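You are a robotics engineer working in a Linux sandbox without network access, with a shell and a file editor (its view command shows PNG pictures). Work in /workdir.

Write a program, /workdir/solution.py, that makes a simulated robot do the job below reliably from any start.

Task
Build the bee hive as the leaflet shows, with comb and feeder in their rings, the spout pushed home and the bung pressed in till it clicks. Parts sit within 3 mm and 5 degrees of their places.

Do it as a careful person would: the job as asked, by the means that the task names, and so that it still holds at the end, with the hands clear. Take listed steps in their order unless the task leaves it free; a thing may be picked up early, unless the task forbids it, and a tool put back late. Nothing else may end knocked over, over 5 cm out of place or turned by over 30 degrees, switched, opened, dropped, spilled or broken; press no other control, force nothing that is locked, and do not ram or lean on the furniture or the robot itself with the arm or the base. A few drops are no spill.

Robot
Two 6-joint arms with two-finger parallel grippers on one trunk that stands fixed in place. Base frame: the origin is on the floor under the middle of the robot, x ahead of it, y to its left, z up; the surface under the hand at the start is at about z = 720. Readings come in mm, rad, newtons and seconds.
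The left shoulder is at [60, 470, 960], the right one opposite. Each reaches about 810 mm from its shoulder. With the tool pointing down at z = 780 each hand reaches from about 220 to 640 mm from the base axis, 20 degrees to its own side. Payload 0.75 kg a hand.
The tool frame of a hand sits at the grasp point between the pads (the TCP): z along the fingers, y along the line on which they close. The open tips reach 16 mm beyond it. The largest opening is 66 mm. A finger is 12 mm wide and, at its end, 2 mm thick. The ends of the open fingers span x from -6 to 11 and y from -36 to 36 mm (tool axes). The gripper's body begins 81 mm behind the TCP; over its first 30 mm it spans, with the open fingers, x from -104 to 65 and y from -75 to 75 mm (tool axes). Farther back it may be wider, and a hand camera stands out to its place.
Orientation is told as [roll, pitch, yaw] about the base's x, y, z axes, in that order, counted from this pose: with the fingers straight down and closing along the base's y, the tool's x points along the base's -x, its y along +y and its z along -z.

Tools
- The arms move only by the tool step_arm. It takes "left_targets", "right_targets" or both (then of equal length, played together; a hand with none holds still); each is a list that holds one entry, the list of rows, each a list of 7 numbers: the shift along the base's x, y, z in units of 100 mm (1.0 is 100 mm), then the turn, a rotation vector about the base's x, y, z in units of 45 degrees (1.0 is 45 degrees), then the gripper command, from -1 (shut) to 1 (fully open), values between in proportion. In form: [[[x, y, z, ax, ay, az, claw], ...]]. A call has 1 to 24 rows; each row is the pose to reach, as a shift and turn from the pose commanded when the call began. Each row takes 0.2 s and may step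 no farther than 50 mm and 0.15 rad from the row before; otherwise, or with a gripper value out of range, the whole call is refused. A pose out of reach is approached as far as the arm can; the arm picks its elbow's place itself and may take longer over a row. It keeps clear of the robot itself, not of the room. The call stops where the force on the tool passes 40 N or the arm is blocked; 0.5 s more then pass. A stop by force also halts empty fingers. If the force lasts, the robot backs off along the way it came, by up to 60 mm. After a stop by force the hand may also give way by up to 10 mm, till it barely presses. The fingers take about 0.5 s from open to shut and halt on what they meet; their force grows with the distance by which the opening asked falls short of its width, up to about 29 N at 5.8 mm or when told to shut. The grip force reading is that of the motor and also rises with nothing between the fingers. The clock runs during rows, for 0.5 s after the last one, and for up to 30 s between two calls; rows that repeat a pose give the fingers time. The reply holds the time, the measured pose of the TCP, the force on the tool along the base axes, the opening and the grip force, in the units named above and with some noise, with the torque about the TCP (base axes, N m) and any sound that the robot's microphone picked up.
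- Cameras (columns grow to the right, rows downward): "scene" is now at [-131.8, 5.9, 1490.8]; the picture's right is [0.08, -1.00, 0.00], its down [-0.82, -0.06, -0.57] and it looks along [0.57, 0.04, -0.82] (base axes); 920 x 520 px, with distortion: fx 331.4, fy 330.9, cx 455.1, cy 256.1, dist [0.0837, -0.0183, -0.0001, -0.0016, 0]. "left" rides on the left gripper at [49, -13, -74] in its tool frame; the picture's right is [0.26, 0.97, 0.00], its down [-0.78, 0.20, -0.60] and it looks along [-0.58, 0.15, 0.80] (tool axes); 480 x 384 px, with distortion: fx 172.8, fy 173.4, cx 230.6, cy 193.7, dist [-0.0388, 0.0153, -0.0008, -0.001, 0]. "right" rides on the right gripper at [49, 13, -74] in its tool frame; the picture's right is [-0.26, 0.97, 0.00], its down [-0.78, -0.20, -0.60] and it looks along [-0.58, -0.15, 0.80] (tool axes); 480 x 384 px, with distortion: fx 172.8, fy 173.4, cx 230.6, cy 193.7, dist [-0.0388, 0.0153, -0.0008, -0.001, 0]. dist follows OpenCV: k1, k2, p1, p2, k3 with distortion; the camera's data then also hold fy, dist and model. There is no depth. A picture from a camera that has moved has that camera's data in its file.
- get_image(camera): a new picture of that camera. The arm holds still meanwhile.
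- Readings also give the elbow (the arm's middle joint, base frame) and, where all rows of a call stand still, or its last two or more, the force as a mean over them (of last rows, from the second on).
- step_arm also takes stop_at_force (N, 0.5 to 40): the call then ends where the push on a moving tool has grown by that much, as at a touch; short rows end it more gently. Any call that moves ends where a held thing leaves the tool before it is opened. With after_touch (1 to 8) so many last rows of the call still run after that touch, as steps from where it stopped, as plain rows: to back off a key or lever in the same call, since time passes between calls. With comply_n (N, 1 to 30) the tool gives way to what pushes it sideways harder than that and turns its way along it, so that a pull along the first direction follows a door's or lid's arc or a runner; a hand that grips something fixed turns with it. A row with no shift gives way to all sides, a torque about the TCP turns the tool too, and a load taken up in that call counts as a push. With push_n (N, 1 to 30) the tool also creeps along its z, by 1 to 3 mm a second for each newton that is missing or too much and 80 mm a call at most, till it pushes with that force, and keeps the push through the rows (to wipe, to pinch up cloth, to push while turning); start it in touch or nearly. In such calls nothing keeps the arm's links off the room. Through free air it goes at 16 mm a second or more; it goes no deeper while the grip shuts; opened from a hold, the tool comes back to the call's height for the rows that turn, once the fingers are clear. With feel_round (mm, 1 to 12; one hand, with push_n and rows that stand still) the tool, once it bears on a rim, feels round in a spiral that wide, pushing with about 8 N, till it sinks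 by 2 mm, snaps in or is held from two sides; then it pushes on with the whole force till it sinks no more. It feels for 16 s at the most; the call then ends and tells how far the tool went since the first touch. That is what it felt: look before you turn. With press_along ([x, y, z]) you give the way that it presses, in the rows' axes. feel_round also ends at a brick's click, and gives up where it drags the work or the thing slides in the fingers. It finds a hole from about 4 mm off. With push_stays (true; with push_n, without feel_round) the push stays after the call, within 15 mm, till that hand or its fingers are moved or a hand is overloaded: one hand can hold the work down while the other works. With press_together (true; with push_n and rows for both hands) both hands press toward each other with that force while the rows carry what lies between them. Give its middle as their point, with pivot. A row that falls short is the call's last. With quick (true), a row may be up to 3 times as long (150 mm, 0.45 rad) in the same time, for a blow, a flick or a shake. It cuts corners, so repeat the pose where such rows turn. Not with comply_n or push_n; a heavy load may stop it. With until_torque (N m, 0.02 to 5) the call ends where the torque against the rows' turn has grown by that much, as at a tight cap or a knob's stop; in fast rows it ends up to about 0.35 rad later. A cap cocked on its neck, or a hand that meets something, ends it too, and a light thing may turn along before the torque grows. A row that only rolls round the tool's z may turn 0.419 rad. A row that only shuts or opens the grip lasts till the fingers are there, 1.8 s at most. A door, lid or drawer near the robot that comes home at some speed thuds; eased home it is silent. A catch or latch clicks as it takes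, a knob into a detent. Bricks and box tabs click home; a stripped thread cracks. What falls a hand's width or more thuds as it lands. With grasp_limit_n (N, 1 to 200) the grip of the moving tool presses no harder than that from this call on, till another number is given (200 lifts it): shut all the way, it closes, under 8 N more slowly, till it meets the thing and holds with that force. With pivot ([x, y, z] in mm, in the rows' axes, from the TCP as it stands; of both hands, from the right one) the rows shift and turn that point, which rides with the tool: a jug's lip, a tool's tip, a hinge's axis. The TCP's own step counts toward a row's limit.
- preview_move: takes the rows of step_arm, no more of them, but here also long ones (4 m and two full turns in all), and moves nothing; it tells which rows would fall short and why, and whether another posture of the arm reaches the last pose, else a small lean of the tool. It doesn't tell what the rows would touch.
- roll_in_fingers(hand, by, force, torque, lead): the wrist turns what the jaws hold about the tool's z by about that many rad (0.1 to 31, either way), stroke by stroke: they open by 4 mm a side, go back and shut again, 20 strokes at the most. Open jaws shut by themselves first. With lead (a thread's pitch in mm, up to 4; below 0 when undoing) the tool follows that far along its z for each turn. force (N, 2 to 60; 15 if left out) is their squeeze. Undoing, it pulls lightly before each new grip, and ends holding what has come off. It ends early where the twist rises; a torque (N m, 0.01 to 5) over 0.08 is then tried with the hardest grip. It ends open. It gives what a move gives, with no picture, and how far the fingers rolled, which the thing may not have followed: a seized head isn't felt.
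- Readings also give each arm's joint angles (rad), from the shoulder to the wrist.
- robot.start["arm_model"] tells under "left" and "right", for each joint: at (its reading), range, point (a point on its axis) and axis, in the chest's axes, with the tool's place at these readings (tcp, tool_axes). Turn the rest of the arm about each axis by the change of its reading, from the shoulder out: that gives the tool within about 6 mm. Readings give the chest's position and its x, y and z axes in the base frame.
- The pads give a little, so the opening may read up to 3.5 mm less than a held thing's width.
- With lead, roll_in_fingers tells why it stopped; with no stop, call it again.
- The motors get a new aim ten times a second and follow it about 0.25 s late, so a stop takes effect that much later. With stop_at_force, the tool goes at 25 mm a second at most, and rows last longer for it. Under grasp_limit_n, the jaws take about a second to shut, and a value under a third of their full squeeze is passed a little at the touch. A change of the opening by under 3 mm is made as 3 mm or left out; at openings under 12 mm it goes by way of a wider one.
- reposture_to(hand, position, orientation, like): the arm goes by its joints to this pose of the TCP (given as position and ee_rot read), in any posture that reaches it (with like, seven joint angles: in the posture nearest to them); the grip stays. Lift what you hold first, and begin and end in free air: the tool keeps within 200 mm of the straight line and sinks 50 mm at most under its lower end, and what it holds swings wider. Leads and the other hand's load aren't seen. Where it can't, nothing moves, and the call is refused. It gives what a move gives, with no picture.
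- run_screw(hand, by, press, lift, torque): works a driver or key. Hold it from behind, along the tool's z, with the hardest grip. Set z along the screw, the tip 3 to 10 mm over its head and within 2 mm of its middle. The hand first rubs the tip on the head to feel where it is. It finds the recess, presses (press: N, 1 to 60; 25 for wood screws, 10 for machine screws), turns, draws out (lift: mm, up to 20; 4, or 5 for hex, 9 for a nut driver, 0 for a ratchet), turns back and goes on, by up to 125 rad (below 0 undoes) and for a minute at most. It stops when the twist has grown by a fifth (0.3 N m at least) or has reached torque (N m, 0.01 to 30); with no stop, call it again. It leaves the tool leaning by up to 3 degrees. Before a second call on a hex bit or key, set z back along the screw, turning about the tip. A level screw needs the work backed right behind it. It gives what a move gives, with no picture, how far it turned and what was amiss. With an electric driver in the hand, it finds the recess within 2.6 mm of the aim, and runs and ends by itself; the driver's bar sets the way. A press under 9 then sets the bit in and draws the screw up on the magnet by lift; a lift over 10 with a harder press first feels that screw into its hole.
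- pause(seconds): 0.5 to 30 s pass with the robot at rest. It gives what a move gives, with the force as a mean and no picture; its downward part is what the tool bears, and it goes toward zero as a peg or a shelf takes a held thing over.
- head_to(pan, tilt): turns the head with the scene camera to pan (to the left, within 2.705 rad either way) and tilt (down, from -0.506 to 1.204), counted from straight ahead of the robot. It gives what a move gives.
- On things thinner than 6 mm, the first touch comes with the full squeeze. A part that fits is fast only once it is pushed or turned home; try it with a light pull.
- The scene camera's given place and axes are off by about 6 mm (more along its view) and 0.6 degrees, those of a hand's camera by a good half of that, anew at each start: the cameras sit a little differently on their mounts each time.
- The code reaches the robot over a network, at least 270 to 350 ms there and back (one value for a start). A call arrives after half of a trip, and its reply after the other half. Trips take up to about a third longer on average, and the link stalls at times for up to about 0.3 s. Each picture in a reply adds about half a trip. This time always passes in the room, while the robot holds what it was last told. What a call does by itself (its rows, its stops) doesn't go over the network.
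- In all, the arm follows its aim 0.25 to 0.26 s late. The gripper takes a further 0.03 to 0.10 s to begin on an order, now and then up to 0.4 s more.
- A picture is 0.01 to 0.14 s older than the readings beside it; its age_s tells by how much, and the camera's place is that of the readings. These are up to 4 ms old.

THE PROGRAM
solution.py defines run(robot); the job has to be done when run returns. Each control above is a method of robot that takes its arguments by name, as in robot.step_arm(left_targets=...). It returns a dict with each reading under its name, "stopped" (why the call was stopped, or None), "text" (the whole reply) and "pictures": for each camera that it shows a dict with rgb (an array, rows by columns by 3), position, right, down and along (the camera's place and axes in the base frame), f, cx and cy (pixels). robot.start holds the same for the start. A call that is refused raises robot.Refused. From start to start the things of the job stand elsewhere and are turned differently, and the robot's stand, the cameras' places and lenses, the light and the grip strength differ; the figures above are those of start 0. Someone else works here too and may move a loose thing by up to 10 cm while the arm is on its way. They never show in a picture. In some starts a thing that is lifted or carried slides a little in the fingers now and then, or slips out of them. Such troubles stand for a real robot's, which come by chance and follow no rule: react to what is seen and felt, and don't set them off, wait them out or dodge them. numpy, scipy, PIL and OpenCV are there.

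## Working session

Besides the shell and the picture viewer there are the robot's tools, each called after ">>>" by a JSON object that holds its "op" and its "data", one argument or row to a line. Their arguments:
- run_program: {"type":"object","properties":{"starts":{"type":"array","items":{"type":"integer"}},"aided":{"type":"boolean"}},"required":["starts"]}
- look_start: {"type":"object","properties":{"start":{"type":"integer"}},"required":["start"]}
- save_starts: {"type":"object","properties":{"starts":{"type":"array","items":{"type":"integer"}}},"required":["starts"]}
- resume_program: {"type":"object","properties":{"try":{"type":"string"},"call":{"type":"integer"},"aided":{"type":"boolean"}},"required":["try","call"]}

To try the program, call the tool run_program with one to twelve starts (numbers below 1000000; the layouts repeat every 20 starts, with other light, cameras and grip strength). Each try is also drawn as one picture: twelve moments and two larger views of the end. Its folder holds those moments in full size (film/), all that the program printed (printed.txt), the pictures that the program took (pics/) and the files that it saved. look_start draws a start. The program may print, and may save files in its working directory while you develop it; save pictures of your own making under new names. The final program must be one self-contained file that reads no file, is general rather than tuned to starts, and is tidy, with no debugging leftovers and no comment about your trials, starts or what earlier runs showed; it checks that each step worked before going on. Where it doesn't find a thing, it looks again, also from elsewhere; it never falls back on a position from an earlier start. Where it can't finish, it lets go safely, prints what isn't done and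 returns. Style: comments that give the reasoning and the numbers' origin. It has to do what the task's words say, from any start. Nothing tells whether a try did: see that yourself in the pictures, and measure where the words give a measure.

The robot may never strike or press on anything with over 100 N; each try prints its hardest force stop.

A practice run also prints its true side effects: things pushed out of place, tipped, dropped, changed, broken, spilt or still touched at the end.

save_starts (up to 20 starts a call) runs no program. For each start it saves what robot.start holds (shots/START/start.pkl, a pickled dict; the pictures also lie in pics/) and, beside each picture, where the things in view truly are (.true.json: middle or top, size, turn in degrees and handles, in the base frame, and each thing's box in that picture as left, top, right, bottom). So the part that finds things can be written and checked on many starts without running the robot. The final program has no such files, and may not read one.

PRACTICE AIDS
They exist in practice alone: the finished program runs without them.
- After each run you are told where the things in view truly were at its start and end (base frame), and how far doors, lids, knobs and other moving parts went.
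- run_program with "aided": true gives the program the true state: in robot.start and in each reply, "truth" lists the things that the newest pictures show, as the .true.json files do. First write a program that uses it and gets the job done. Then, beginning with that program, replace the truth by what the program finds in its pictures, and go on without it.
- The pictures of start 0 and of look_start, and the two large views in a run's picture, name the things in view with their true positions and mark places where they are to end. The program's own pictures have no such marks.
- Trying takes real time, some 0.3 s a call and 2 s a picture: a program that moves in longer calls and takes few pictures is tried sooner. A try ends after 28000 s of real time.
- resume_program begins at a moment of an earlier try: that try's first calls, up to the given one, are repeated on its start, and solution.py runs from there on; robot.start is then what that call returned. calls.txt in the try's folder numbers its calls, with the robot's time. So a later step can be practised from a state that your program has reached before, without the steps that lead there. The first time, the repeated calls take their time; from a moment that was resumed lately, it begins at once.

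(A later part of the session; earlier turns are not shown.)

```bash
cd /workdir/dev; python3 t2.py 024_start25 276 290 right lid 2>&1 | cut -c1-200; echo; python3 t2.py 024_start27 403 414 right yellow | cut -c1-230; echo; python3 t2.py 024_start23 86 96 left comb | cut -c1-200; echo; ./n.sh 024_start24 178 204 all | cut -c1-150
```

```text
276 step  floor [399.3  48.9] y-151 t0 | lid [ 35.2 401.1 744. ] y-134 t0 | [603.7, -342.7, 777.0] 38.4 [-3.9, -1.0, 1.7] 
277 step  floor [399.3  48.9] y-151 t0 | lid [ 35.2 401.1 744. ] y-134 t0 | [608.2, -330.8, 758.3] 38.4 [-4.6, -1.1, 3.1] 
278 step  floor [399.3  48.9] y-151 t0 | lid [ 35.2 401.1 744. ] y-134 t0 | [606.2, -329.6, 758.1] 38.4 [-1.7, -0.9, 1.7] 
279 step  floor [399.3  48.9] y-151 t0 | lid [ 35.2 401.1 744. ] y-134 t0 | [606.5, -329.6, 758.5] 17.4 [-2.5, -1.3, 3.1] 
280 step  floor [399.3  48.9] y-151 t0 | lid [ 36.  400.6 768. ] y-134 t0 | [605.9, -329.5, 783.2] 17.4 [5.0, -0.1, -4.5] 
281 step  floor [399.3  48.9] y-151 t0 | lid [ 35.5 399.8 769. ] y-134 t0 | [605.4, -329.2, 783.9] 17.4 [3.9, -0.8, -3.9] 
283 step  floor [399.3  48.9] y-151 t0 | lid [ 44.4 397.2 744. ] y-134 t0 | [598.1, -331.4, 1052.3] 0.0 [-2.9, -0.8, -2.1] thud
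284 paus  floor [399.3  48.9] y-151 t0 | lid [ 44.4 397.2 744. ] y-134 t0 | [598.2, -331.4, 1052.5] 0.0 [-3.4, 0.2, -1.6] 
285 step  floor [399.3  48.9] y-151 t0 | lid [ 44.4 397.2 744. ] y-134 t0 | [597.6, -331.4, 1052.6] 14.1 [-2.9, -0.3, -0.9] 
286 step  floor [399.3  48.9] y-151 t0 | lid [ 44.4 397.2 744. ] y-134 t0 | [581.9, -332.0, 1105.0] 14.1 [1.6, 0.2, -1.6] 
287 step  floor [399.3  48.9] y-151 t0 | lid [ 44.4 397.2 744. ] y-134 t0 | [581.4, -332.1, 1108.8] 14.1 [0.0, -0.5, -1.6] 
288 step  floor [399.3  48.9] y-151 t0 | lid [ 44.4 397.2 744. ] y-134 t0 | [283.5, -475.2, 1092.9] 14.1 [2.7, 1.1, 1.3] 
290 step  floor [399.3  48.9] y-151 t0 | lid [ 44.4 397.2 744. ] y-134 t0 | [528.1, -265.1, 855.7] 65.7 [-4.0, -2.9, 1.3] 

403 step  floor [416.2 -33.6] y-147 t0 | yellow [  1.2  -0.3 876. ] y-180 t0 | yellow [172.4 248.6 753. ] y56 t0 | [410.4, -284.6, 759.0] 38.0 [-0.7, -0.4, 0.6] 
404 step  floor [416.2 -33.6] y-147 t0 | yellow [  1.2  -0.3 876. ] y-180 t0 | yellow [172.9 249.5 754. ] y56 t0 | [410.1, -285.0, 758.5] 17.4 [-0.7, -0.9, 2.8] 
405 step  floor [416.2 -33.6] y-147 t0 | yellow [  1.2  -0.3 876. ] y-180 t0 | yellow [169.9 250.3 780. ] y56 t0 | [412.2, -283.4, 785.4] 17.4 [-0.2, -1.0, -4.1] 
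406 step  floor [416.2 -33.6] y-147 t0 | yellow [  1.2  -0.3 876. ] y-180 t0 | yellow [168.5 250.  781. ] y56 t1 | [413.4, -282.6, 786.4] 17.4 [0.4, 1.3, -3.2] 
408 step  floor [416.2 -33.6] y-147 t0 | yellow [  1.2  -0.3 876. ] y-180 t0 | yellow [174. 275. 753.] y53 t0 | [419.8, -274.1, 943.2] 0.0 [-0.7, -1.1, -0.1] thud
409 paus  floor [416.2 -33.6] y-147 t0 | yellow [  1.2  -0.3 876. ] y-180 t0 | yellow [174. 275. 753.] y53 t0 | [419.8, -274.1, 943.3] 0.0 [-0.5, -0.3, 0.2] 
410 step  floor [416.2 -33.6] y-147 t0 | yellow [  1.2  -0.3 876. ] y-180 t0 | yellow [174. 275. 753.] y53 t0 | [419.4, -274.3, 943.3] 14.0 [-1.3, -0.4, 0.5] 
411 step  floor [416.2 -33.6] y-147 t0 | yellow [  1.2  -0.3 876. ] y-180 t0 | yellow [174. 275. 753.] y53 t0 | [423.5, -272.2, 990.2] 14.0 [-0.2, -1.2, -1.4] 
412 step  floor [416.2 -33.6] y-147 t0 | yellow [  1.2  -0.3 876. ] y-180 t0 | yellow [174. 275. 753.] y53 t0 | [423.9, -271.9, 991.2] 14.0 [0.4, 1.3, -2.5] 
413 step  floor [416.2 -33.6] y-147 t0 | yellow [  1.2  -0.3 876. ] y-180 t0 | yellow [174. 275. 753.] y53 t0 | [279.9, -466.7, 1084.7] 14.0 [2.2, 0.0, 1.0] 

86 step  floor [405.8 -17.1] y-144 t0 | comb [-326.7 -180.6  744. ] y-35 t0 | [565.4, 320.0, 748.3] 47.4 [-4.3, 1.1, 1.5] 
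87 step  floor [405.8 -17.1] y-144 t0 | comb [-328.1 -180.8  767. ] y-35 t0 | [566.0, 321.4, 771.0] 47.4 [-0.2, 1.0, -1.7] 
88 step  floor [405.8 -17.1] y-144 t0 | comb [-328.9 -180.2  769. ] y-35 t0 | [567.2, 321.3, 772.5] 47.4 [0.3, -0.4, -3.1] 
90 step  floor [405.8 -17.1] y-144 t0 | comb [-327.8 -178.6  744. ] y-37 t0 | [560.2, 270.9, 831.4] 0.0 [-1.1, 0.7, 0.0] 
91 paus  floor [405.8 -17.1] y-144 t0 | comb [-327.8 -178.6  744. ] y-37 t0 | [560.2, 270.9, 831.5] 0.0 [-1.0, -0.4, -0.1] 
92 step  floor [405.8 -17.1] y-144 t0 | comb [-327.8 -178.6  744. ] y-37 t0 | [560.0, 271.1, 831.5] 13.9 [-1.2, 0.7, 0.8] 
93 step  floor [405.8 -17.1] y-144 t0 | comb [-327.8 -178.6  744. ] y-37 t0 | [567.1, 268.2, 884.6] 13.9 [0.3, -0.5, -1.5] 
94 step  floor [405.8 -17.1] y-144 t0 | comb [-327.8 -178.6  744. ] y-37 t0 | [282.2, 469.5, 1091.2] 13.9 [1.8, -0.3, 1.1] 
95 step  floor [405.8 -17.1] y-144 t0 | comb [-327.8 -178.6  744. ] y-37 t0 | [281.8, 469.5, 1090.9] 13.9 [0.9, 0.1, 1.7] 

[178] === step 6 ('green frame',) t=406 cpu=47
[178]   miss green frame [210.7 100.4 -78. ] 50.91
[178] plan green frame left G [-54.  -0.  35.] z [-0.   -0.34 -0.94] goal [361. -67. 806.]
[180]   track left green frame ok met 0.58 sc 0.48 sh 0.72 chi 2 r [ 0.1 -0.8  0.8] [-0.3  0.   0. ]
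[183]   settle left True [ 0.2  0.1 -1.6]
[186]   settle left True [ 0.7  0.  -0.4]
[187] grip left (0, 200) 17.50 33.10
[190]   track right blue frame ok met 0.72 sc 0.77 sh 0.83 chi 1 r [ 0.1 -0.5  0.4] [-0.3 -0.2 -0.1]
[190]   track right floor ok met 0.57 sc 0.09 sh 0.16 chi 8 r [-5.   2.9 -1.4] [ 3.8  9.7 -5.2]
[192]   track right blue frame ok met 0.41 sc 0.03 sh 0.29 chi 2 r [ 0.3 -0.6 -0.1] [-0.7 -0.5  0.1]
[192]   track right floor ok met 0.51 sc 0.03 sh 0.18 chi 10 r [-4.6  3.3  0.4] [ 3.3  4.9 -2.6]
[192]   track right green frame FAIL met 0.14 sc 0.06 sh 0.74 chi -1
[192]   track right green frame FAIL met 0.23 sc 0.21 sh 0.76 chi -1
[192]   track right green frame ok met 0.38 sc 0.61 sh 0.77 chi 31 r [ -2.    4.2 -32. ] [ 9.6  2.  -9.3]
[193]   track left blue frame ok met 0.51 sc 0.02 sh 0.19 chi 0 r [ 0.7 -0.   0.5] [-0.  -0.   0.2]
[193]   track left floor ok met 0.67 sc 0.03 sh 0.11 chi 4 r [-0.1 -0.2 -5.3] [-3.1  2.1 -0. ]
[193]   track left green frame ok met 0.60 sc 0.31 sh 0.38 chi 26 r [ 1.5 -2.   0.4] [-0.5 -1.4 -2.2]
[195]   track right blue frame ok met 0.84 sc 0.04 sh 0.17 chi 1 r [-0.  -0.2  1. ] [-0.8 -0.6  0.1]
[195]   track right floor ok met 0.60 sc 0.02 sh 0.14 chi 8 r [-3.6  2.8 -1.7] [ 3.7  7.  -4. ]
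[195]   track right green frame ok met 0.17 sc 0.33 sh 0.77 chi 7 r [ 0.8 -2.4  1.3] [-0.2 -0.9 -0.3]
[196]   to_go green frame [-2.7 -0.5  4.8]
[198]   track right blue frame ok met 0.85 sc 0.29 sh 0.17 chi 1 r [ 2.4 -2.4 -4.6] [ 0.3  0.4 -0.5]
[198]   track right floor ok met 0.61 sc 0.02 sh 0.15 chi 9 r [-1.8  3.  -0.9] [ 3.6  2.5 -1.6]
[198]   track right green frame FAIL met 0.49 sc 0.70 sh 0.77 chi 99 r [ 3.7 -2.1  4.2] [ 2.2 -4.1 -3. ]
[198]   track right green frame FAIL met 0.58 sc 0.73 sh 0.78 chi 48 r [ 4.2 -2.8  4.5] [ 2.1 -4.7 -4.4]
[198]   track right green frame ok met 0.58 sc 0.73 sh 0.78 chi 13 r [ 4.2 -2.6  4.5] [ 2.2 -4.8 -4.5]
[198]   to_go green frame [ 0.1 -4.7  6.4]
[199] grip left (30.0,) 30.00 0.00
[201]   track left blue frame FAIL met 0.13 sc 0.00 sh 0.29 chi -1
[201]   track left floor FAIL met 0.12 sc 0.02 sh 0.13 chi -1
[201]   track left green frame FAIL met 0.17 sc 0.05 sh 0.59 chi -1
[202]   track right blue frame ok met 0.77 sc 0.28 sh 0.16 chi 19 r [-5.3  3.8 -4.2] [ 1.4  1.6 -1.1]
[202]   track right floor ok met 0.86 sc 0.01 sh 0.08 chi 3 r [ 3.1 -2.5  0.3] [ 0.2  0.2 -0.6]
[202]   track right green frame FAIL met 0.17 sc 0.09 sh 0.88 chi -1
[202] SETBACK the green frame is not to be seen in its place
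```

```bash
cd /workdir/dev; python3 t2.py 024_start24 184 204 left green | cut -c1-200; echo; ./n.sh 024_start31 188 232 all; python3 t2.py 024_start31 190 210 left green blue| cut -c1-220
```

```text
184 step  floor [362.8 -66.1] y-144 t0 | green [-211.2  -96.4  756. ] y51 t0 | [471.9, 78.5, 761.3] 38.5 [-2.7, 3.9, 1.1] 
185 step  floor [362.8 -66.1] y-144 t0 | green [-211.2  -96.4  756. ] y51 t0 | [472.2, 80.8, 761.7] 38.5 [-0.1, -0.3, -1.5] 
186 step  floor [362.8 -66.1] y-144 t0 | green [-211.2  -96.4  756. ] y51 t0 | [472.8, 79.7, 762.6] 38.5 [0.9, 0.1, -3.0] 
187 step  floor [362.8 -66.1] y-144 t0 | green [-211.4  -95.   756. ] y51 t0 | [473.9, 78.2, 763.0] 17.5 [2.4, -3.1, 1.1] 
188 step  floor [362.8 -66.1] y-144 t0 | green [-211.3  -91.4  756. ] y49 t0 | [477.1, 75.0, 793.9] 7.0 [-0.2, -0.4, -3.3] 
189 step  floor [362.8 -66.1] y-144 t0 | green [-213.1  -88.8  757. ] y47 t1 | [477.5, 74.5, 796.0] 7.0 [0.9, -1.2, -3.6] 
191 step  floor [362.8 -66.1] y-144 t0 | green [  5.1   7.3 845. ] y-12 t8 | [316.5, -107.6, 882.9] 7.0 [0.0, 1.6, 7.0] 
194 step  floor [362.8 -66.1] y-144 t0 | green [  1.1   5.2 846. ] y-5 t2 | [318.3, -104.3, 886.0] 7.0 [2.8, -6.3, -2.3] 
195 get_ r floor [362.8 -66.1] y-144 t0 | green [  1.1   5.2 847. ] y-5 t2
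196 step  floor [362.8 -66.1] y-144 t0 | green [  2.5   5.4 842. ] y-5 t4 | [315.7, -105.7, 876.6] 7.0 [-0.2, -1.9, 1.5] 
197 step  floor [362.8 -66.1] y-144 t0 | green [  3.1   6.2 840. ] y-5 t5 | [315.1, -107.0, 873.9] 7.0 [-1.7, -0.1, 4.3] 
199 step  floor [371.6 -67.3] y-145 t0 | green [ 11.1 -28.8 839. ] y33 t6 | [319.4, -103.7, 870.0] 30.0 [0.0, 1.0, 1.6] 
200 step  floor [371.6 -67.3] y-145 t0 | green [ 11.1 -28.8 839. ] y33 t6 | [319.7, -102.3, 898.2] 30.0 [0.7, -0.2, -2.3] 
203 step  floor [371.6 -67.3] y-145 t0 | green [ 11.1 -28.8 839. ] y33 t6 | [281.8, 468.6, 1077.4] 30.0 [3.0, -1.2, 1.6] 
204 step  floor [371.6 -67.3] y-145 t0 | green [ 11.1 -28.8 839. ] y33 t6 | [280.6, 468.8, 1077.2] 30.0 [1.5, -0.1, 0.8] 

[191]   settle left False [-0.5  0.3 -0.2]
[192] grip left (0, 200) 17.60 27.30
[195]   track right blue frame ok met 0.61 sc 0.67 sh 0.80 chi 0 r [-0.5 -0.   0. ] [0.  0.1 0.1]
[195]   track right floor ok met 0.47 sc 0.04 sh 0.23 chi 13 r [ 2.5 -2.1  0.2] [-0.7 -2.8  0.4]
[197]   track right blue frame ok met 0.39 sc 0.10 sh 0.55 chi 2 r [-0.7  0.4 -0.6] [ 0.2  0.5 -0.1]
[197]   track right floor ok met 0.46 sc 0.04 sh 0.23 chi 17 r [ 1.   1.4 -3.9] [ 2.4 -3.7 -1.2]
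[197]   track right green frame FAIL met 0.20 sc 0.15 sh 0.90 chi -1
[197]   track right green frame FAIL met 0.47 sc 0.49 sh 0.92 chi 49 r [  0.6   5.9 -28.9] [8.5 0.4 1.8]
[197]   track right green frame ok met 0.49 sc 0.52 sh 0.91 chi 15 r [  2.    4.8 -29.5] [8.5 0.5 3. ]
[198]   track left green frame ok met 0.59 sc 0.30 sh 0.24 chi 3 r [-0.6 -0.2 -0.5] [-0.4 -0.8  0.1]
[200]   track right blue frame ok met 0.56 sc 0.23 sh 0.37 chi 3 r [-0.5  0.6  0.1] [0.  0.6 0. ]
[200]   track right floor ok met 0.52 sc 0.04 sh 0.22 chi 16 r [ 0.5  0.4 -5.5] [ 0.3 -3.9 -0.2]
[200]   track right green frame ok met 0.46 sc 0.58 sh 0.92 chi 19 r [-0.6 -2.1 -0.3] [-0.8 -0.1  0.8]
[201]   to_go green frame [2.2 0.7 5.9]
[203]   track right blue frame ok met 0.58 sc 0.47 sh 0.35 chi 2 r [-0.6  0.6 -0.2] [-0.1  0.6  0. ]
[203]   track right floor ok met 0.54 sc 0.04 sh 0.22 chi 15 r [ -2.5   5.3 -12.6] [ 4.5 -4.7 -2.4]
[203]   track right green frame ok met 0.29 sc 0.36 sh 0.91 chi 29 r [ 0.3 -5.5  1.6] [-0.9  2.5  0.9]
[203]   to_go green frame [ 2.6 -5.2  3.7]
[204] grip left (30.0,) 30.40 0.00
[206]   track left green frame FAIL met 0.26 sc 0.34 sh 0.44 chi -1
[207]   track right blue frame ok met 0.51 sc 0.41 sh 0.34 chi 7 r [ 2.8 -0.2  0.4] [-0.4 -1.  -0.6]
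[207]   track right floor ok met 0.50 sc 0.04 sh 0.22 chi 7 r [ 1.5  0.4 -4.6] [ 0.9 -2.5 -0.6]
[207]   track right green frame ok met 0.30 sc 0.31 sh 0.99 chi 30 r [5.1 5.9 3.4] [ 1.3  1.7 -3.6]
[207]   miss green frame [3.1 1.4 2.4] 4.82
[207] SETBACK the green frame is not seated
[210] === step 6 ('green frame',) t=465 cpu=49
[212]   track left green frame ok met 0.65 sc 0.64 sh 0.97 chi 20 r [-4.7  6.1  3.3] [-0.9  1.8 -5.8]
[212]   miss green frame [-0.5  6.4  5.3] 10.33
[212] plan green frame right G [  2. -54.  35.] z [ 0.17  0.   -0.98] goal [419. -27. 806.]
[215]   track right green frame ok met 0.64 sc 0.66 sh 0.53 chi 3 r [-1.   1.2  1.3] [ 0.2  0.5 -0.4]
[216]   settle right True [ 0.5  1.1 -1.1]
[217]   settle right True [0.9 0.1 0.6]
[218] grip right (0, 200) 17.60 27.90
[222]   track left blue frame ok met 0.55 sc 0.46 sh 0.58 chi 6 r [ 2.8  1.1 -0.5] [ 0.1  0.3 -0.6]
[222]   track left floor ok met 0.44 sc 0.04 sh 0.23 chi 3 r [ 1.  -0.1 -0.1] [-0.7 -1.2  0.1]
[224]   track left blue frame ok met 0.57 sc 0.36 sh 0.52 chi 2 r [0.1 0.2 0.4] [ 0.2  0.5 -0.2]
[224]   track left floor ok met 0.49 sc 0.03 sh 0.24 chi 5 r [1.7 0.  0.8] [-0.7 -1.6  0.3]
[224]   track left green frame ok met 0.52 sc 0.55 sh 0.84 chi 1 r [-0.8  0.1 -0.8] [0.3 0.3 0.5]
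[225]   track right green frame ok met 0.54 sc 0.08 sh 0.17 chi 2 r [ 0.6 -0.4  0.6] [-1.  -0.1 -0.4]
[227]   track left blue frame ok met 0.55 sc 0.19 sh 0.42 chi 1 r [-0.2 -0.   0.4] [ 0.1  0.4 -0. ]
[227]   track left floor ok met 0.49 sc 0.03 sh 0.23 chi 2 r [0.9 0.1 0.5] [ 0.1 -1.  -0.1]
[227]   track left green frame ok met 0.55 sc 0.52 sh 0.84 chi 1 r [-1.1  0.5  0.3] [ 0.2  0.1 -0.3]
[228]   to_go green frame [ 0.2 -0.3  7.7]
[230]   track left blue frame ok met 0.56 sc 0.46 sh 0.36 chi 1 r [-0.7  0.   0.2] [0.  0.4 0. ]
[230]   track left floor ok met 0.47 sc 0.03 sh 0.20 chi 2 r [ 0.1 -0.2 -0.7] [-0.6 -1.   0.3]
[230]   track left green frame ok met 0.51 sc 0.56 sh 0.83 chi 2 r [ 2.  -0.4 -0.6] [ 0.7 -0.2  0.3]
[230]   to_go green frame [ 0.3 -0.4 -0.1]
[231] grip right (30.0,) 30.60 0.10
190 step  floor [420.4 -29.4] y-146 t0 | green [-246.9  -75.2  756. ] y61 t0 | blue [  0.6   0.3 781. ] y0 t0 | [577.3, 212.5, 765.1] 38.5 [1.4, -1.2, -1.6] 
191 step  floor [420.4 -29.4] y-146 t0 | green [-246.9  -75.2  756. ] y61 t0 | blue [  0.6   0.3 781. ] y0 t0 | [576.4, 214.3, 765.0] 38.5 [-1.0, 0.1, -1.7] 
192 step  floor [420.4 -29.4] y-146 t0 | green [-246.9  -75.2  756. ] y61 t0 | blue [  0.6   0.3 781. ] y0 t0 | [576.7, 213.8, 766.0] 17.6 [-1.4, 0.2, -0.3] 
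193 step  floor [420.4 -29.4] y-146 t0 | green [-251.3  -71.1  756. ] y63 t0 | blue [  0.6   0.3 781. ] y0 t0 | [579.3, 212.5, 797.1] 7.2 [1.5, -0.4, -3.8] 
194 step  floor [420.4 -29.4] y-146 t0 | green [-252.1  -70.5  757. ] y63 t1 | blue [  0.6   0.3 781. ] y0 t0 | [579.9, 211.7, 799.0] 7.2 [1.7, -0.6, -3.6] 
195 get_ r floor [420.4 -29.4] y-146 t0 | green [-251.6  -69.7  757. ] y63 t1 | blue [  0.6   0.3 781. ] y0 t0
196 step  floor [420.4 -29.4] y-146 t0 | green [  4.3   7.4 845. ] y3 t6 | blue [  0.6   0.3 781. ] y0 t0 | [459.0, -16.4, 883.6] 7.2 [2.4, -2.3, 9.9] 
199 step  floor [420.4 -29.4] y-146 t0 | green [ -0.5   2.2 846. ] y2 t1 | blue [  0.6   0.3 781. ] y0 t0 | [457.6, -6.8, 886.2] 7.2 [4.6, -5.7, -2.1] 
201 step  floor [420.4 -29.4] y-146 t0 | green [ -1.    1.4 843. ] y2 t3 | blue [  0.6   0.3 781. ] y0 t0 | [458.8, -5.2, 879.1] 7.3 [1.5, 0.5, 2.0] 
202 step  floor [420.4 -29.4] y-146 t0 | green [ -1.3   2.8 840. ] y2 t5 | blue [  0.6   0.3 781. ] y0 t0 | [460.5, -5.5, 874.3] 7.4 [-0.2, 2.6, 2.5] 
204 step  floor [418.4 -31.4] y-146 t0 | green [ -2.7  -8.3 840. ] y-9 t6 | blue [ -0.2   0.8 781. ] y-1 t0 | [456.8, -7.7, 870.0] 30.4 [-1.1, 1.4, 0.8] 
205 step  floor [418.4 -31.4] y-146 t0 | green [ -2.7  -8.3 840. ] y-9 t6 | blue [ -0.2   0.8 781. ] y-1 t0 | [455.1, -5.0, 896.5] 30.4 [0.1, 0.4, -2.0] 
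208 step  floor [418.4 -31.4] y-146 t0 | green [ -2.7  -8.3 840. ] y-9 t6 | blue [ -0.2   0.8 781. ] y-1 t0 | [288.5, 471.6, 1081.8] 30.4 [3.2, -0.4, 2.1] 
209 step  floor [418.4 -31.4] y-146 t0 | green [ -2.7  -8.3 840. ] y-9 t6 | blue [ -0.2   0.8 781. ] y-1 t0 | [288.2, 471.7, 1081.1] 30.4 [2.5, 0.3, 0.9] 
```

```bash
cd /workdir/dev; cat > k3.py <<'E'
import glob,re,sys,collections
rows=collections.defaultdict(list)
for f in sorted(glob.glob('/workdir/runs/'+sys.argv[1]+'*/notes.txt')):
    L=open(f).read().split('\n'); s=f.split('start')[1].split('/')[0]; last=None; rel=False
    for l in L:
        m=re.match(r'\[(\d+)\]\s+to_go (.*) \[(.*)\]',l)
        if m: last=(m[2],m[3])
        if '=== step' in l: rel=False; last=None
        if re.search(r'grip \w+ \((30.0|60|45|39.6|34)',l) and last and not rel: rel=last
        m=re.match(r'\[(\d+)\]\s+miss (.*) \[(.*)\] (.*)',l)
        if m and rel and m[2]==rel[0]: rows[m[2]].append('%s: %s > %s %s'%(s,' '.join(rel[1].split()),' '.join(m[3].split()),m[4][:-1])); rel=False
for k,v in rows.items(): print(k,' | '.join(v)); print()
E
python3 k3.py 02[24]
cat > k4.py <<'E'
from lib import *
for s in range(20):
    th={}
    for c in ('scene','left','right'):
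        for t in json.load(open(f'/workdir/shots/{s}/pics/000_{c}.true.json'))['things']: th[t['name'],tuple(t['centre'])]=t
    th=list(th.values()); b=np.array([t['centre'] for t in th if 'board' in t['name'] and t['name'] in NAMES])
    if len(b)<2: print(s,'boards',b); continue
    lo,hi,x=b[:,1].min(),b[:,1].max(),b[:,0].mean()
    kit=np.array([t['centre'] for t in th if t['name'] in NAMES])
    print(s,'boards y %d %d x %d'%(lo,hi,x),'kit y %d %d x %d %d'%(kit[:,1].min()-lo,kit[:,1].max()-hi,kit[:,0].min()-x,kit[:,0].max()-x),[(t['name'][:14],int(t['centre'][0]-x),int(t['centre'][1]-(lo if t['centre'][1]<0 else hi)),t['centre'][2],t['size']) for t in th if t['name'] not in NAMES and abs(t['centre'][1])<900])
E
python3 k4.py | cut -c1-330
```

```text
comb 21: 0.4 0.9 0.9 > 0.2 0.4 0.6 0.0 | 33: 0.2 0. 0.4 > -0. -0.2 0.4 0.3 | 45: 1.4 -0.4 0.6 > 0.8 -1.4 0.6 1.5 | 56: 1.1 0.1 0.5 > -3.1 0.5 2. 5.2 | 56: -0.1 0.7 1.4 > 0.5 1.8 0.2 0.2 | 22: 0.3 -0.6 0.9 > -1.1 -1.4 -0.2 1.8 | 23: 1.4 0.8 0.5 > 1.4 0.3 0.4 0.2 | 24: 0.6 1.3 0.3 > 1.1 0.5 0.5 0.3 | 25: -2.2 -0.3 2.1 > -1.7 -1.3 1.1 0.8 | 26: 1.5 0. 0.7 > 1.6 0.1 0.6 0.2 | 27: 0.8 0.2 1. > 0.7 0.8 0.3 0.3 | 28: 1.4 0.1 1.5 > 0.9 1.5 1.1 5.4 | 29: 0.5 -0.2 0.8 > -0. 1.2 0.7 0.5 | 30: 2.7 -0.2 0.4 > 2. -0.1 0.6 0.5 | 31: 2.3 -0.4 1.6 > 0.4 -1. 0.9 0.3 | 34: 1.3 1.1 2.5 > 0.9 0.5 0.5 0.1

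blue frame 21: -0.1 1.1 1.2 > 0. -0.5 0.2 0.7 | 33: -0.4 0.4 0.8 > 0.6 0.5 0.7 0.1 | 45: -1.8 1.3 2. > -1.1 0.5 0.7 0.1 | 56: 0.1 -0.3 0.4 > 0.6 1.2 0.1 0.5 | 22: -0.1 0.6 0.5 > -0. 0.7 -0. 0.2 | 23: -5.1 1.1 4.2 > -4.5 -0.2 0.9 0.2 | 24: 3.7 0.5 0.4 > 1.4 1.9 0. 1.0 | 25: -0.7 0.7 0.6 > -0.7 0.8 0.6 0.2 | 26: -2. -0.1 0.4 > -0.5 0.9 0.3 0.3 | 27: -1.1 -1.7 -0.2 > -0.8 -0.6 0.1 0.0 | 29: -0.1 -0.4 1. > 1.1 3.5 0.3 3.8 | 30: 0.4 0.1 1.3 > 0.7 2.4 2. 3.3 | 31: 0.3 -1.7 0.3 > -0. 0.1 0.1 0.2 | 34: 0.1 -0.6 0.1 > 0.7 0.8 0.4 1.0

spout 21: -0.6 0.3 13.9 > -0.2 -0.3 0.9 1.0 | 33: -30.3 123.3 119.8 > 0. -0. 0.5 0.2 | 56: -31.1 120.2 88.9 > -0.1 0.1 1.3 0.9 | 22: -29. 139.3 130.4 > -0. -0.2 -0.1 0.6 | 24: -27.8 153.1 144.2 > -0.1 -0.2 0.8 0.7 | 25: -28.4 110.1 103.9 > 0. -0.1 0.1 0.3 | 26: -29.8 141.5 123.6 > -0. -0.1 1.4 1.2 | 27: -30.1 114.9 107. > -0.1 -0.2 0.8 1.2 | 29: -26.2 151. 110.1 > 0. -0. 0.8 0.6 | 30: -26.9 130.6 128.3 > -0.2 -0.3 0.2 0.8 | 31: -29.8 129.7 104.8 > -0.1 -0.3 1. 1.1

green frame 21: -0.1 0.1 0.2 > -0.1 0.2 0.5 0.2 | 33: -0.8 -0.5 0.4 > -0.8 -0.4 -0.2 0.3 | 56: 0.5 0. -0.5 > 0.1 -0.2 -0.5 0.3 | 22: 0.7 -0.5 -0.1 > 0.7 -0.5 -0.3 0.0 | 25: 1. 0.3 0.6 > 0.5 0.6 0.4 0.1 | 26: 0.5 0.1 0.9 > 0.3 0.2 -0. 0.5 | 27: 0. -1. 0.9 > -0.1 -0.9 0.1 0.2 | 29: -0.1 -0.8 -0.1 > -0.7 -1. -0. 0.2 | 30: 0.6 -0.1 0.3 > 0.4 -0.2 0.4 0.4 | 31: 2.6 -5.2 3.7 > 3.1 1.4 2.4 4.8 | 31: 0.3 -0.4 -0.1 > 0.4 -0.4 -0.2 0.2

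first yellow frame 21: -1.2 -0.7 0.3 > -1.2 -0.4 -0.4 0.2 | 33: -0.1 -0.3 0.6 > -0.4 -0.1 0.2 0.2 | 56: -0.6 -0.6 0.8 > -0.8 -0.7 0.7 0.5 | 22: -0.2 -0.2 0.3 > -0.4 -0.3 0.2 0.4 | 25: -0.4 -0.5 1.6 > -1. 0. 0.4 1.1 | 26: -0.6 -0.9 -0.3 > -1.3 -0.6 0.4 0.2 | 27: -0.3 0.7 2.6 > -0.9 -0.4 0.5 1.1 | 29: -1.9 -0.8 0.8 > -1.1 -0.5 0.2 0.3 | 30: -0.4 -0.1 0.9 > -0.2 -1.2 0.6 0.9 | 31: 0.2 1. 3. > 0.2 0.7 0.7 0.3

second yellow frame 21: -0.8 -1.1 1. > 0. 0.9 -0.5 0.3 | 33: 0.4 -0.1 -0.5 > -0. -0.8 -0.3 0.3 | 56: 0.7 -0.1 3.1 > 0.9 0.2 0.6 0.6 | 22: -0.4 0.2 0.3 > -0.7 0.4 0.1 0.1 | 25: 0.7 -0. 0.3 > 0.5 -0.3 0.2 0.7 | 26: -0.3 0. -0.7 > -0.9 1.3 -0.5 0.3 | 27: -0. -0.2 1.8 > 0.3 0.2 0.6 0.3 | 29: -0.7 0.2 -0.1 > -0.5 0.1 -0.2 0.5 | 30: -0.3 0.3 0.5 > 0.8 1. -0.1 0.5 | 31: -0.4 -0.5 0.2 > 0.1 -0.1 -0. 0.4

feeder 21: -1.1 0.3 1. > -0.8 0.7 0.4 0.2 | 33: 0.4 -0.8 0.2 > 0.8 -1.1 0.3 0.2 | 56: 1.5 0.9 0.2 > 1.9 0.6 0.6 0.8 | 22: 1. 0.6 -0.2 > 1.4 0.8 0.5 0.4 | 25: -0.3 0.8 1.1 > -0.3 0.4 0.1 0.5 | 26: 1.1 -0.2 -0.3 > 0.7 0.4 0.6 0.2 | 27: -0.6 -2. -0.1 > -1. -1.5 0.1 1.2 | 29: 1.3 -0.4 1.4 > 0.9 -1. 0.6 0.4 | 30: -0.1 0.8 0. > -0.4 0.4 0.2 0.6 | 31: 0.5 2.1 0.8 > 0.2 1.5 0.4 0.4

bung 21: 0.4 -1.2 -1.9 > -0.3 -0.8 -1.1 1.2 | 33: -0.5 -0.2 -0.9 > -0. -0.1 -1.1 0.8 | 56: 0.4 4.3 0.6 > 0. 1.3 2.8 0.4 | 56: 0.2 2. -3.2 > 0.3 -0. -0.4 3.1 | 22: -0.4 -1. 5.3 > 0.1 0. -0.8 0.4 | 25: 3.8 -0.6 6.1 > -0.1 -0. -0.3 0.3 | 27: 2.3 3. 9.5 > 0.1 0.1 -0.7 0.2 | 29: 3.3 -153.5 -208.1 > -0.1 0.3 -0.7 0.6 | 30: -1.1 0. 4.3 > 0.2 0. -0.7 0.2 | 31: 217.9 -96. -213.9 > -0. 0.2 -0.7 0.5

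0 boards y -227 339 x 487 kit y -119 176 x -154 94 []
1 boards y -315 221 x 478 kit y -164 179 x -99 170 []Traceback (most recent call last):
  File "/workdir/dev/k4.py", line 10, in <module>
    print(s,'boards y %d %d x %d'%(lo,hi,x),'kit y %d %d x %d %d'%(kit[:,1].min()-lo,kit[:,1].max()-hi,kit[:,0].min()-x,kit[:,0].max()-x),[(t['name'][:14],int(t['centre'][0]-x),int(t['centre'][1]-(lo if t['centre'][1]<0 else hi)),t['centre'][2],t['size']) for t in th if t['name'] not in NAMES and abs(t['centre'][1])<900])
                                                                                                                                                                                                                                                     ~^^^^^^^^
KeyError: 'size'
```

```bash
cd /workdir/dev; sed -i "s/,t\['size'\]) for t/) for t/" k4.py; python3 k4.py | cut -c1-250; cat > k5.py <<'E'
from lib import *
tiles=[]
for s in range(20):
    st,W=shot(s); p=Picture('scene',st['pictures']['scene'])
    b=np.array([W[k][:3,3] for k in BOARDS]); x=b[:,0].mean(); lo,hi=b[:,1].min(),b[:,1].max()
    # top view of the table plane
    ys=np.arange(hi+560,lo-560,-3.5); xs=np.arange(x+420,x-280,-3.5); P=np.stack(np.broadcast_arrays(xs[:,None],ys[None],720.),-1)
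    uv=p.pixels(apply(inv(p.told),P)).astype(np.float32); im=cv2.remap(p.rgb[:,:,::-1].astype(np.uint8),uv[...,0],uv[...,1],cv2.INTER_LINEAR)
    for y in (lo-250,lo-350,hi+250,hi+350): c=int((hi+560-y)/3.5); im[::4,c]=(0,255,0)
    for xx in (x-205,x+215): im[int((x+420-xx)/3.5),::4]=(0,255,0)
    cv2.putText(im,str(s),(3,14),0,.5,(255,255,255)); tiles.append(cv2.resize(im,(480,200)))
cv2.imwrite('v.png',np.vstack([np.hstack(tiles[i:i+4]) for i in range(0,20,4)]))
E
python3 k5.py
```

```text
0 boards y -227 339 x 487 kit y -119 176 x -154 94 []
1 boards y -315 221 x 478 kit y -164 179 x -99 170 []
2 boards y -320 265 x 491 kit y -179 60 x -105 121 [('corn mill cran', 19, -409, 905.0)]
3 boards y -307 266 x 488 kit y -184 91 x -113 77 []
4 boards y -374 244 x 445 kit y -81 85 x -166 127 []
5 boards y -222 308 x 488 kit y -156 160 x -146 106 []
6 boards y -336 251 x 487 kit y -85 126 x -141 109 []
7 boards y -315 230 x 496 kit y -80 59 x -186 107 []
8 boards y -415 211 x 493 kit y -138 99 x -164 184 []
9 boards y -299 267 x 511 kit y -96 79 x -164 84 []
10 boards y -316 269 x 489 kit y -124 59 x -163 89 []
11 boards y -320 244 x 498 kit y -169 183 x -85 138 [('corn mill cran', 12, -409, 905.0)]
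12 boards y -403 194 x 500 kit y -156 169 x -134 128 []
13 boards y -436 127 x 438 kit y -144 120 x -141 87 [('corn mill cran', 21, -393, 905.0)]
14 boards y -265 332 x 541 kit y -160 98 x -168 83 []
15 boards y -322 239 x 499 kit y -81 115 x -156 97 []
16 boards y -175 331 x 490 kit y -173 95 x -184 99 []
17 boards y -379 204 x 487 kit y -80 135 x -101 159 []
18 boards y -447 130 x 434 kit y -145 136 x -138 146 [('corn mill cran', 25, -382, 905.0)]
19 boards y -315 258 x 492 kit y -166 124 x -110 104 []
```

View /workdir/dev/v.png

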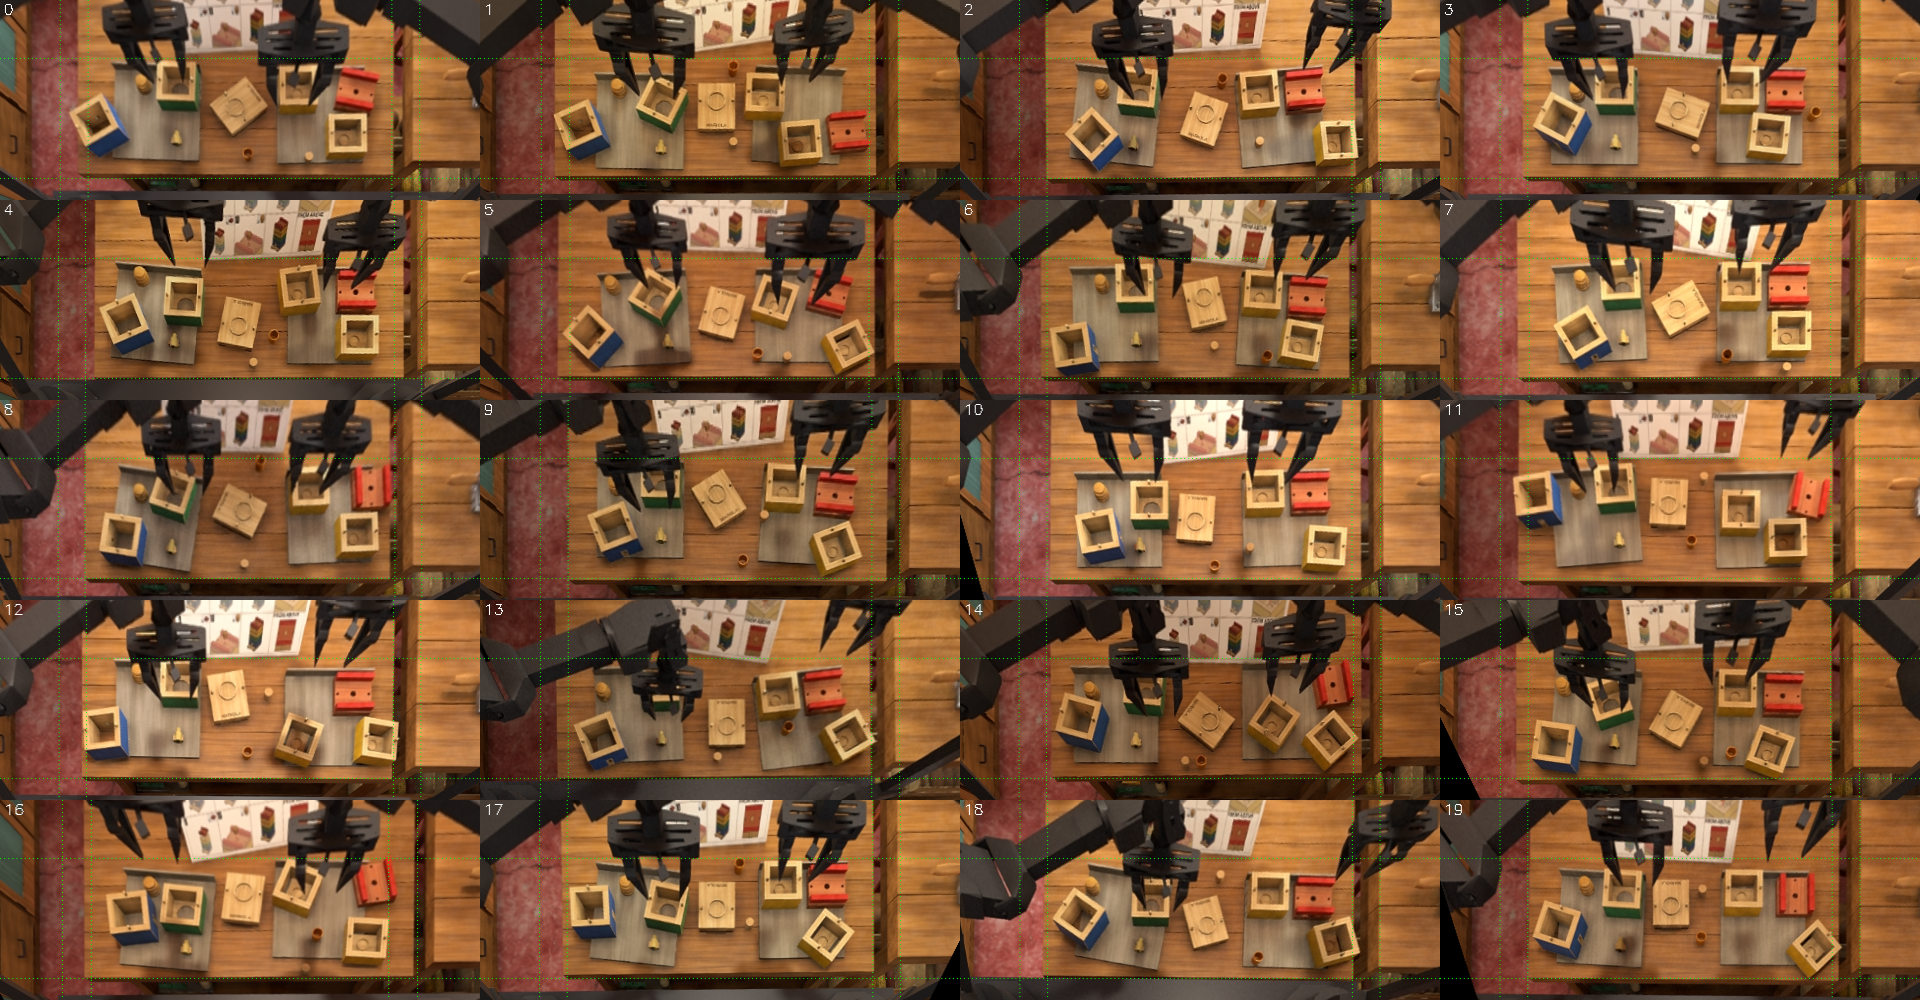

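```bash
cd /workdir/dev; python3 k1.py 024_start27 122 134 | cut -c1-260; ./n.sh 024_start27 120 140 all; python3 - <<'E'
from lib import *
R=Run('024_start27')
for e in R.log:
    if e['kind']=='call' and e['n']==128: print(e['rep']['text'][:1200]); print(np.round(e['kw']['left_targets'][0],2))
E
python3 rp.py 024_start27 124:spout 126:spout
```

```text
122 l  F 19 q [ 0.8   0.39  2.04 -0.37  0.33 -1.01] move [  806.   836.   102.  -385. -1334. -1116.] err [  4.   9.  -3. -23.   1.  21.] aim-q [  0. -12.  -3.  21.  -0. -24.] trim [-3. -2.  4.  1. -3. -0.] dxyz [-0.3 -0.3 -2.9]
124 l  F 19 q [-0.01 -0.46  1.95  0.04  1.66  0.07] move [-818. -845.  -95.  418. 1330. 1082.] err [ 4. -2.  2. -3. -2. -4.] aim-q [-10. -12. -21.   8.   6.   5.] trim [-2. -4.  2.  9. -1. -8.] dxyz [-0.4 -0.2 -0.3]
125 r  F 18 q [0.9  0.81 1.07 0.5  0.77 1.01] move [ 904. 1280. -820.  464. -915.  977.] err [  3. -10.  -6.  -7.  -3.   6.] aim-q [ 2.  4. -9.  6. -1. -5.] trim [ -2.  -4.  28. -10. -19.  -6.] dxyz [1.3 2.7 8.9]
127 l  F 14 q [0.67 0.6  1.52 0.04 1.03 0.85] move [ 737. 1068. -414.    3. -649.  791.] err [-57.  -8.  -8.  -1.  13. -12.] aim-q [ 62.   4. -14.   4. -12.  15.] trim [-2. -0. -0.  4.  0. -1.] dxyz [18.5 19.6  5.6]
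128 l  F 13 q [-0.01 -0.46  1.94  0.04  1.67  0.08] move [ -683. -1057.   422.     1.   637.  -773.] err [ 6.  4. -5. -2.  5.  5.] aim-q [-12. -18.  -1.   4.   0.  -8.] trim [-1. -0. -0.  1.  0. -0.] dxyz [ 0.4 -1.   0.4]
129 r  F 18 q [-0.01 -0.45  1.89  0.04  1.69  0.03] move [ -905. -1294.   883.  -479.   881.  -989.] err [ -5.  16. -63.  23.  41.   5.] aim-q [ -1. -28.  61. -26. -38. -10.] trim [-2.  3. 10. -0. -4. -4.] dxyz [ 4.5  3.6 15.5]
131 l  F 14 q [ 0.87  0.59  1.58 -0.28  0.97  1.37] move [ 869. 1031. -345. -329. -712. 1308.] err [  6.  15. -17.  10.  11. -12.] aim-q [ -1. -19.  -4. -12. -10.  15.] trim [-3. -2.  2.  1. -2. -2.] dxyz [-1.8 -4.  -2.9]
133 l  F 4 q [0.72 0.61 1.53 0.04 1.02 0.87] move [-140.   15.  -47.  321.   44. -509.] err [-3.  4. -4. -3.  6.  3.] aim-q [ -5. -12. -13.   3.  -4.  -4.] trim [-3. -6.  7. -4. -5.  4.] dxyz [ 1.1  1.5 -0.9]
[120]   track left blue frame ok met 0.40 sc 0.60 sh 0.94 chi 1 r [-0.5  0.8  0. ] [-0.1  0.   0.2]
[120]   miss blue frame [-0.8 -0.6  0.1] 0.07
[122] === step 5 ('spout',) t=302 cpu=43
[124]   track left spout FAIL met 0.33 sc 0.24 sh 1.00 chi -1
[124]   search left spout [(0.23, [415.0, 149.0]), (0.22, [415.0, 148.0])]
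[124]   track left spout FAIL met 0.33 sc 0.24 sh 1.00 chi -1
[124]   track left spout FAIL met 0.30 sc 0.23 sh 1.00 chi -1
[124]   track left spout FAIL met 0.31 sc 0.25 sh 1.00 chi -1
[127]   track right spout ok met 0.38 sc 0.36 sh 1.00 chi 1 r [ 0.1 -0.8  1. ] [-0.4 -0.6  0.1]
[127]   to_go spout [-30.1 114.8 107. ]
[127] plan spout left G [17.  0. 27.] z [-1.  0. -0.] goal [436. 152. 739.]
[128] SETBACK the left arm is held back
[131] === step 5 ('spout',) t=334 cpu=46
[133]   track left spout ok met 0.34 sc 0.35 sh 1.00 chi 0 r [ 0.4  0.1 -0.2] [ 0.8 -0.3  0. ]
[133]   to_go spout [-30.1 114.9 107. ]
[133] plan spout left G [17.  0. 27.] z [-1.  0. -0.] goal [436. 153. 739.]
[135]   track left spout ok met 0.28 sc 0.31 sh 1.00 chi 1 r [-1.   0.3 -0.3] [ 0.4  1.5 -0. ]
[136]   settle left True [ 0.5  0.1 -0.9]
[138] grip left (0, 10) 20.60 9.30
[140] grip left (34,) 33.50 0.00
t: 325.3
left_position: [426.7, 171.8, 817.8]
left_ee_rot: [-0.017, 0.03, 0.198]
left_wrist_force: [-0.5, 11.1, 7.8]
left_ft_torque: [-1.23, 0.22, 0.04]
left_opening: 28.6
left_gripper_force: 0.1
left_joint angles: [0.668, 0.599, 0.0, 1.524, 0.04, 1.026, 0.845]
left_elbow: [231.0, 334.9, 1174.0]
right_position: [420.8, 60.6, 854.2]
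right_ee_rot: [0.58, 0.182, -0.356]
right_wrist_force: [-0.4, -9.6, -4.3]
right_ft_torque: [0.26, -0.12, 0.01]
right_opening: 64.2
right_gripper_force: 0.2
right_joint angles: [0.871, 0.834, 0.0, 1.072, 0.483, 0.782, 1.012]
right_elbow: [229.0, -269.0, 1117.0]
left joints allow a turn about the tool's z of: [3.84, -2.094]
chest position: [-0.0, 0.0, 960.1]
chest axes: [[1.0, 0.0, 0.0], [0.0, 1.0, 0.0], [0.0, 0.0, 1.0]]
head pan, tilt: [0.0, 0.799]
[[ 0.02 -0.02 -0.02  0.    0.01 -0.02 -0.12]
 [ 0.25 -0.15 -0.1   0.    0.01 -0.01 -0.12]
 [ 0.47 -0.3  -0.21  0.    0.01 -0.01 -0.12]
 [ 0.68 -0.48 -0.33 -0.    0.02  0.   -0.12]
 [ 0.87 -0.67 -0.47 -0.    0.02  0.01 -0.12]
 [ 1.04 -0.89 -0.62 -0.    0.02  0.02 -0.12]
 [ 1.18 -1.12 -0.79 -0.    0.03  0.02 -0.12]
 [ 1.3  -1.36 -0.98 -0.    0.03  0.03 -0.12]
 [ 1.4  -1.62 -1.19  0.    0.03  0.04 -0.12]
 [ 1.47 -1.89 -1.41  0.    0.03  0.05 -0.12]
 [ 1.5  -2.16 -1.64  0.    0.04  0.05 -0.12]
 [ 1.51 -2.43 -1.89  0.    0.04  0.06 -0.12]
 [ 1.48 -2.7  -2.15  0.    0.04  0.07 -0.12]
 [ 1.42 -2.96 -2.42  0.01  0.04  0.07 -0.12]
 [ 1.34 -3.21 -2.7   0.01  0.05  0.08 -0.12]
 [ 1.34 -3.21 -2.7   0.01  0.05  0.08 -0.12]]Traceback (most recent call last):
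  File "/workdir/dev/rp.py", line 5, in <module>
    n,_,nm=a.partition(':'); p=R.pic(int(n))
                               ~~~~~^^^^^^^^
  File "/workdir/dev/lib.py", line 44, in pic
    e,f=s.pics[n]; p=Picture(e['kw']['camera'],dict(e['pic'],rgb=cv2.imread(f)[:,:,::-1])); p.prepare(); return p
        ~~~~~~^^^
KeyError: 126
```

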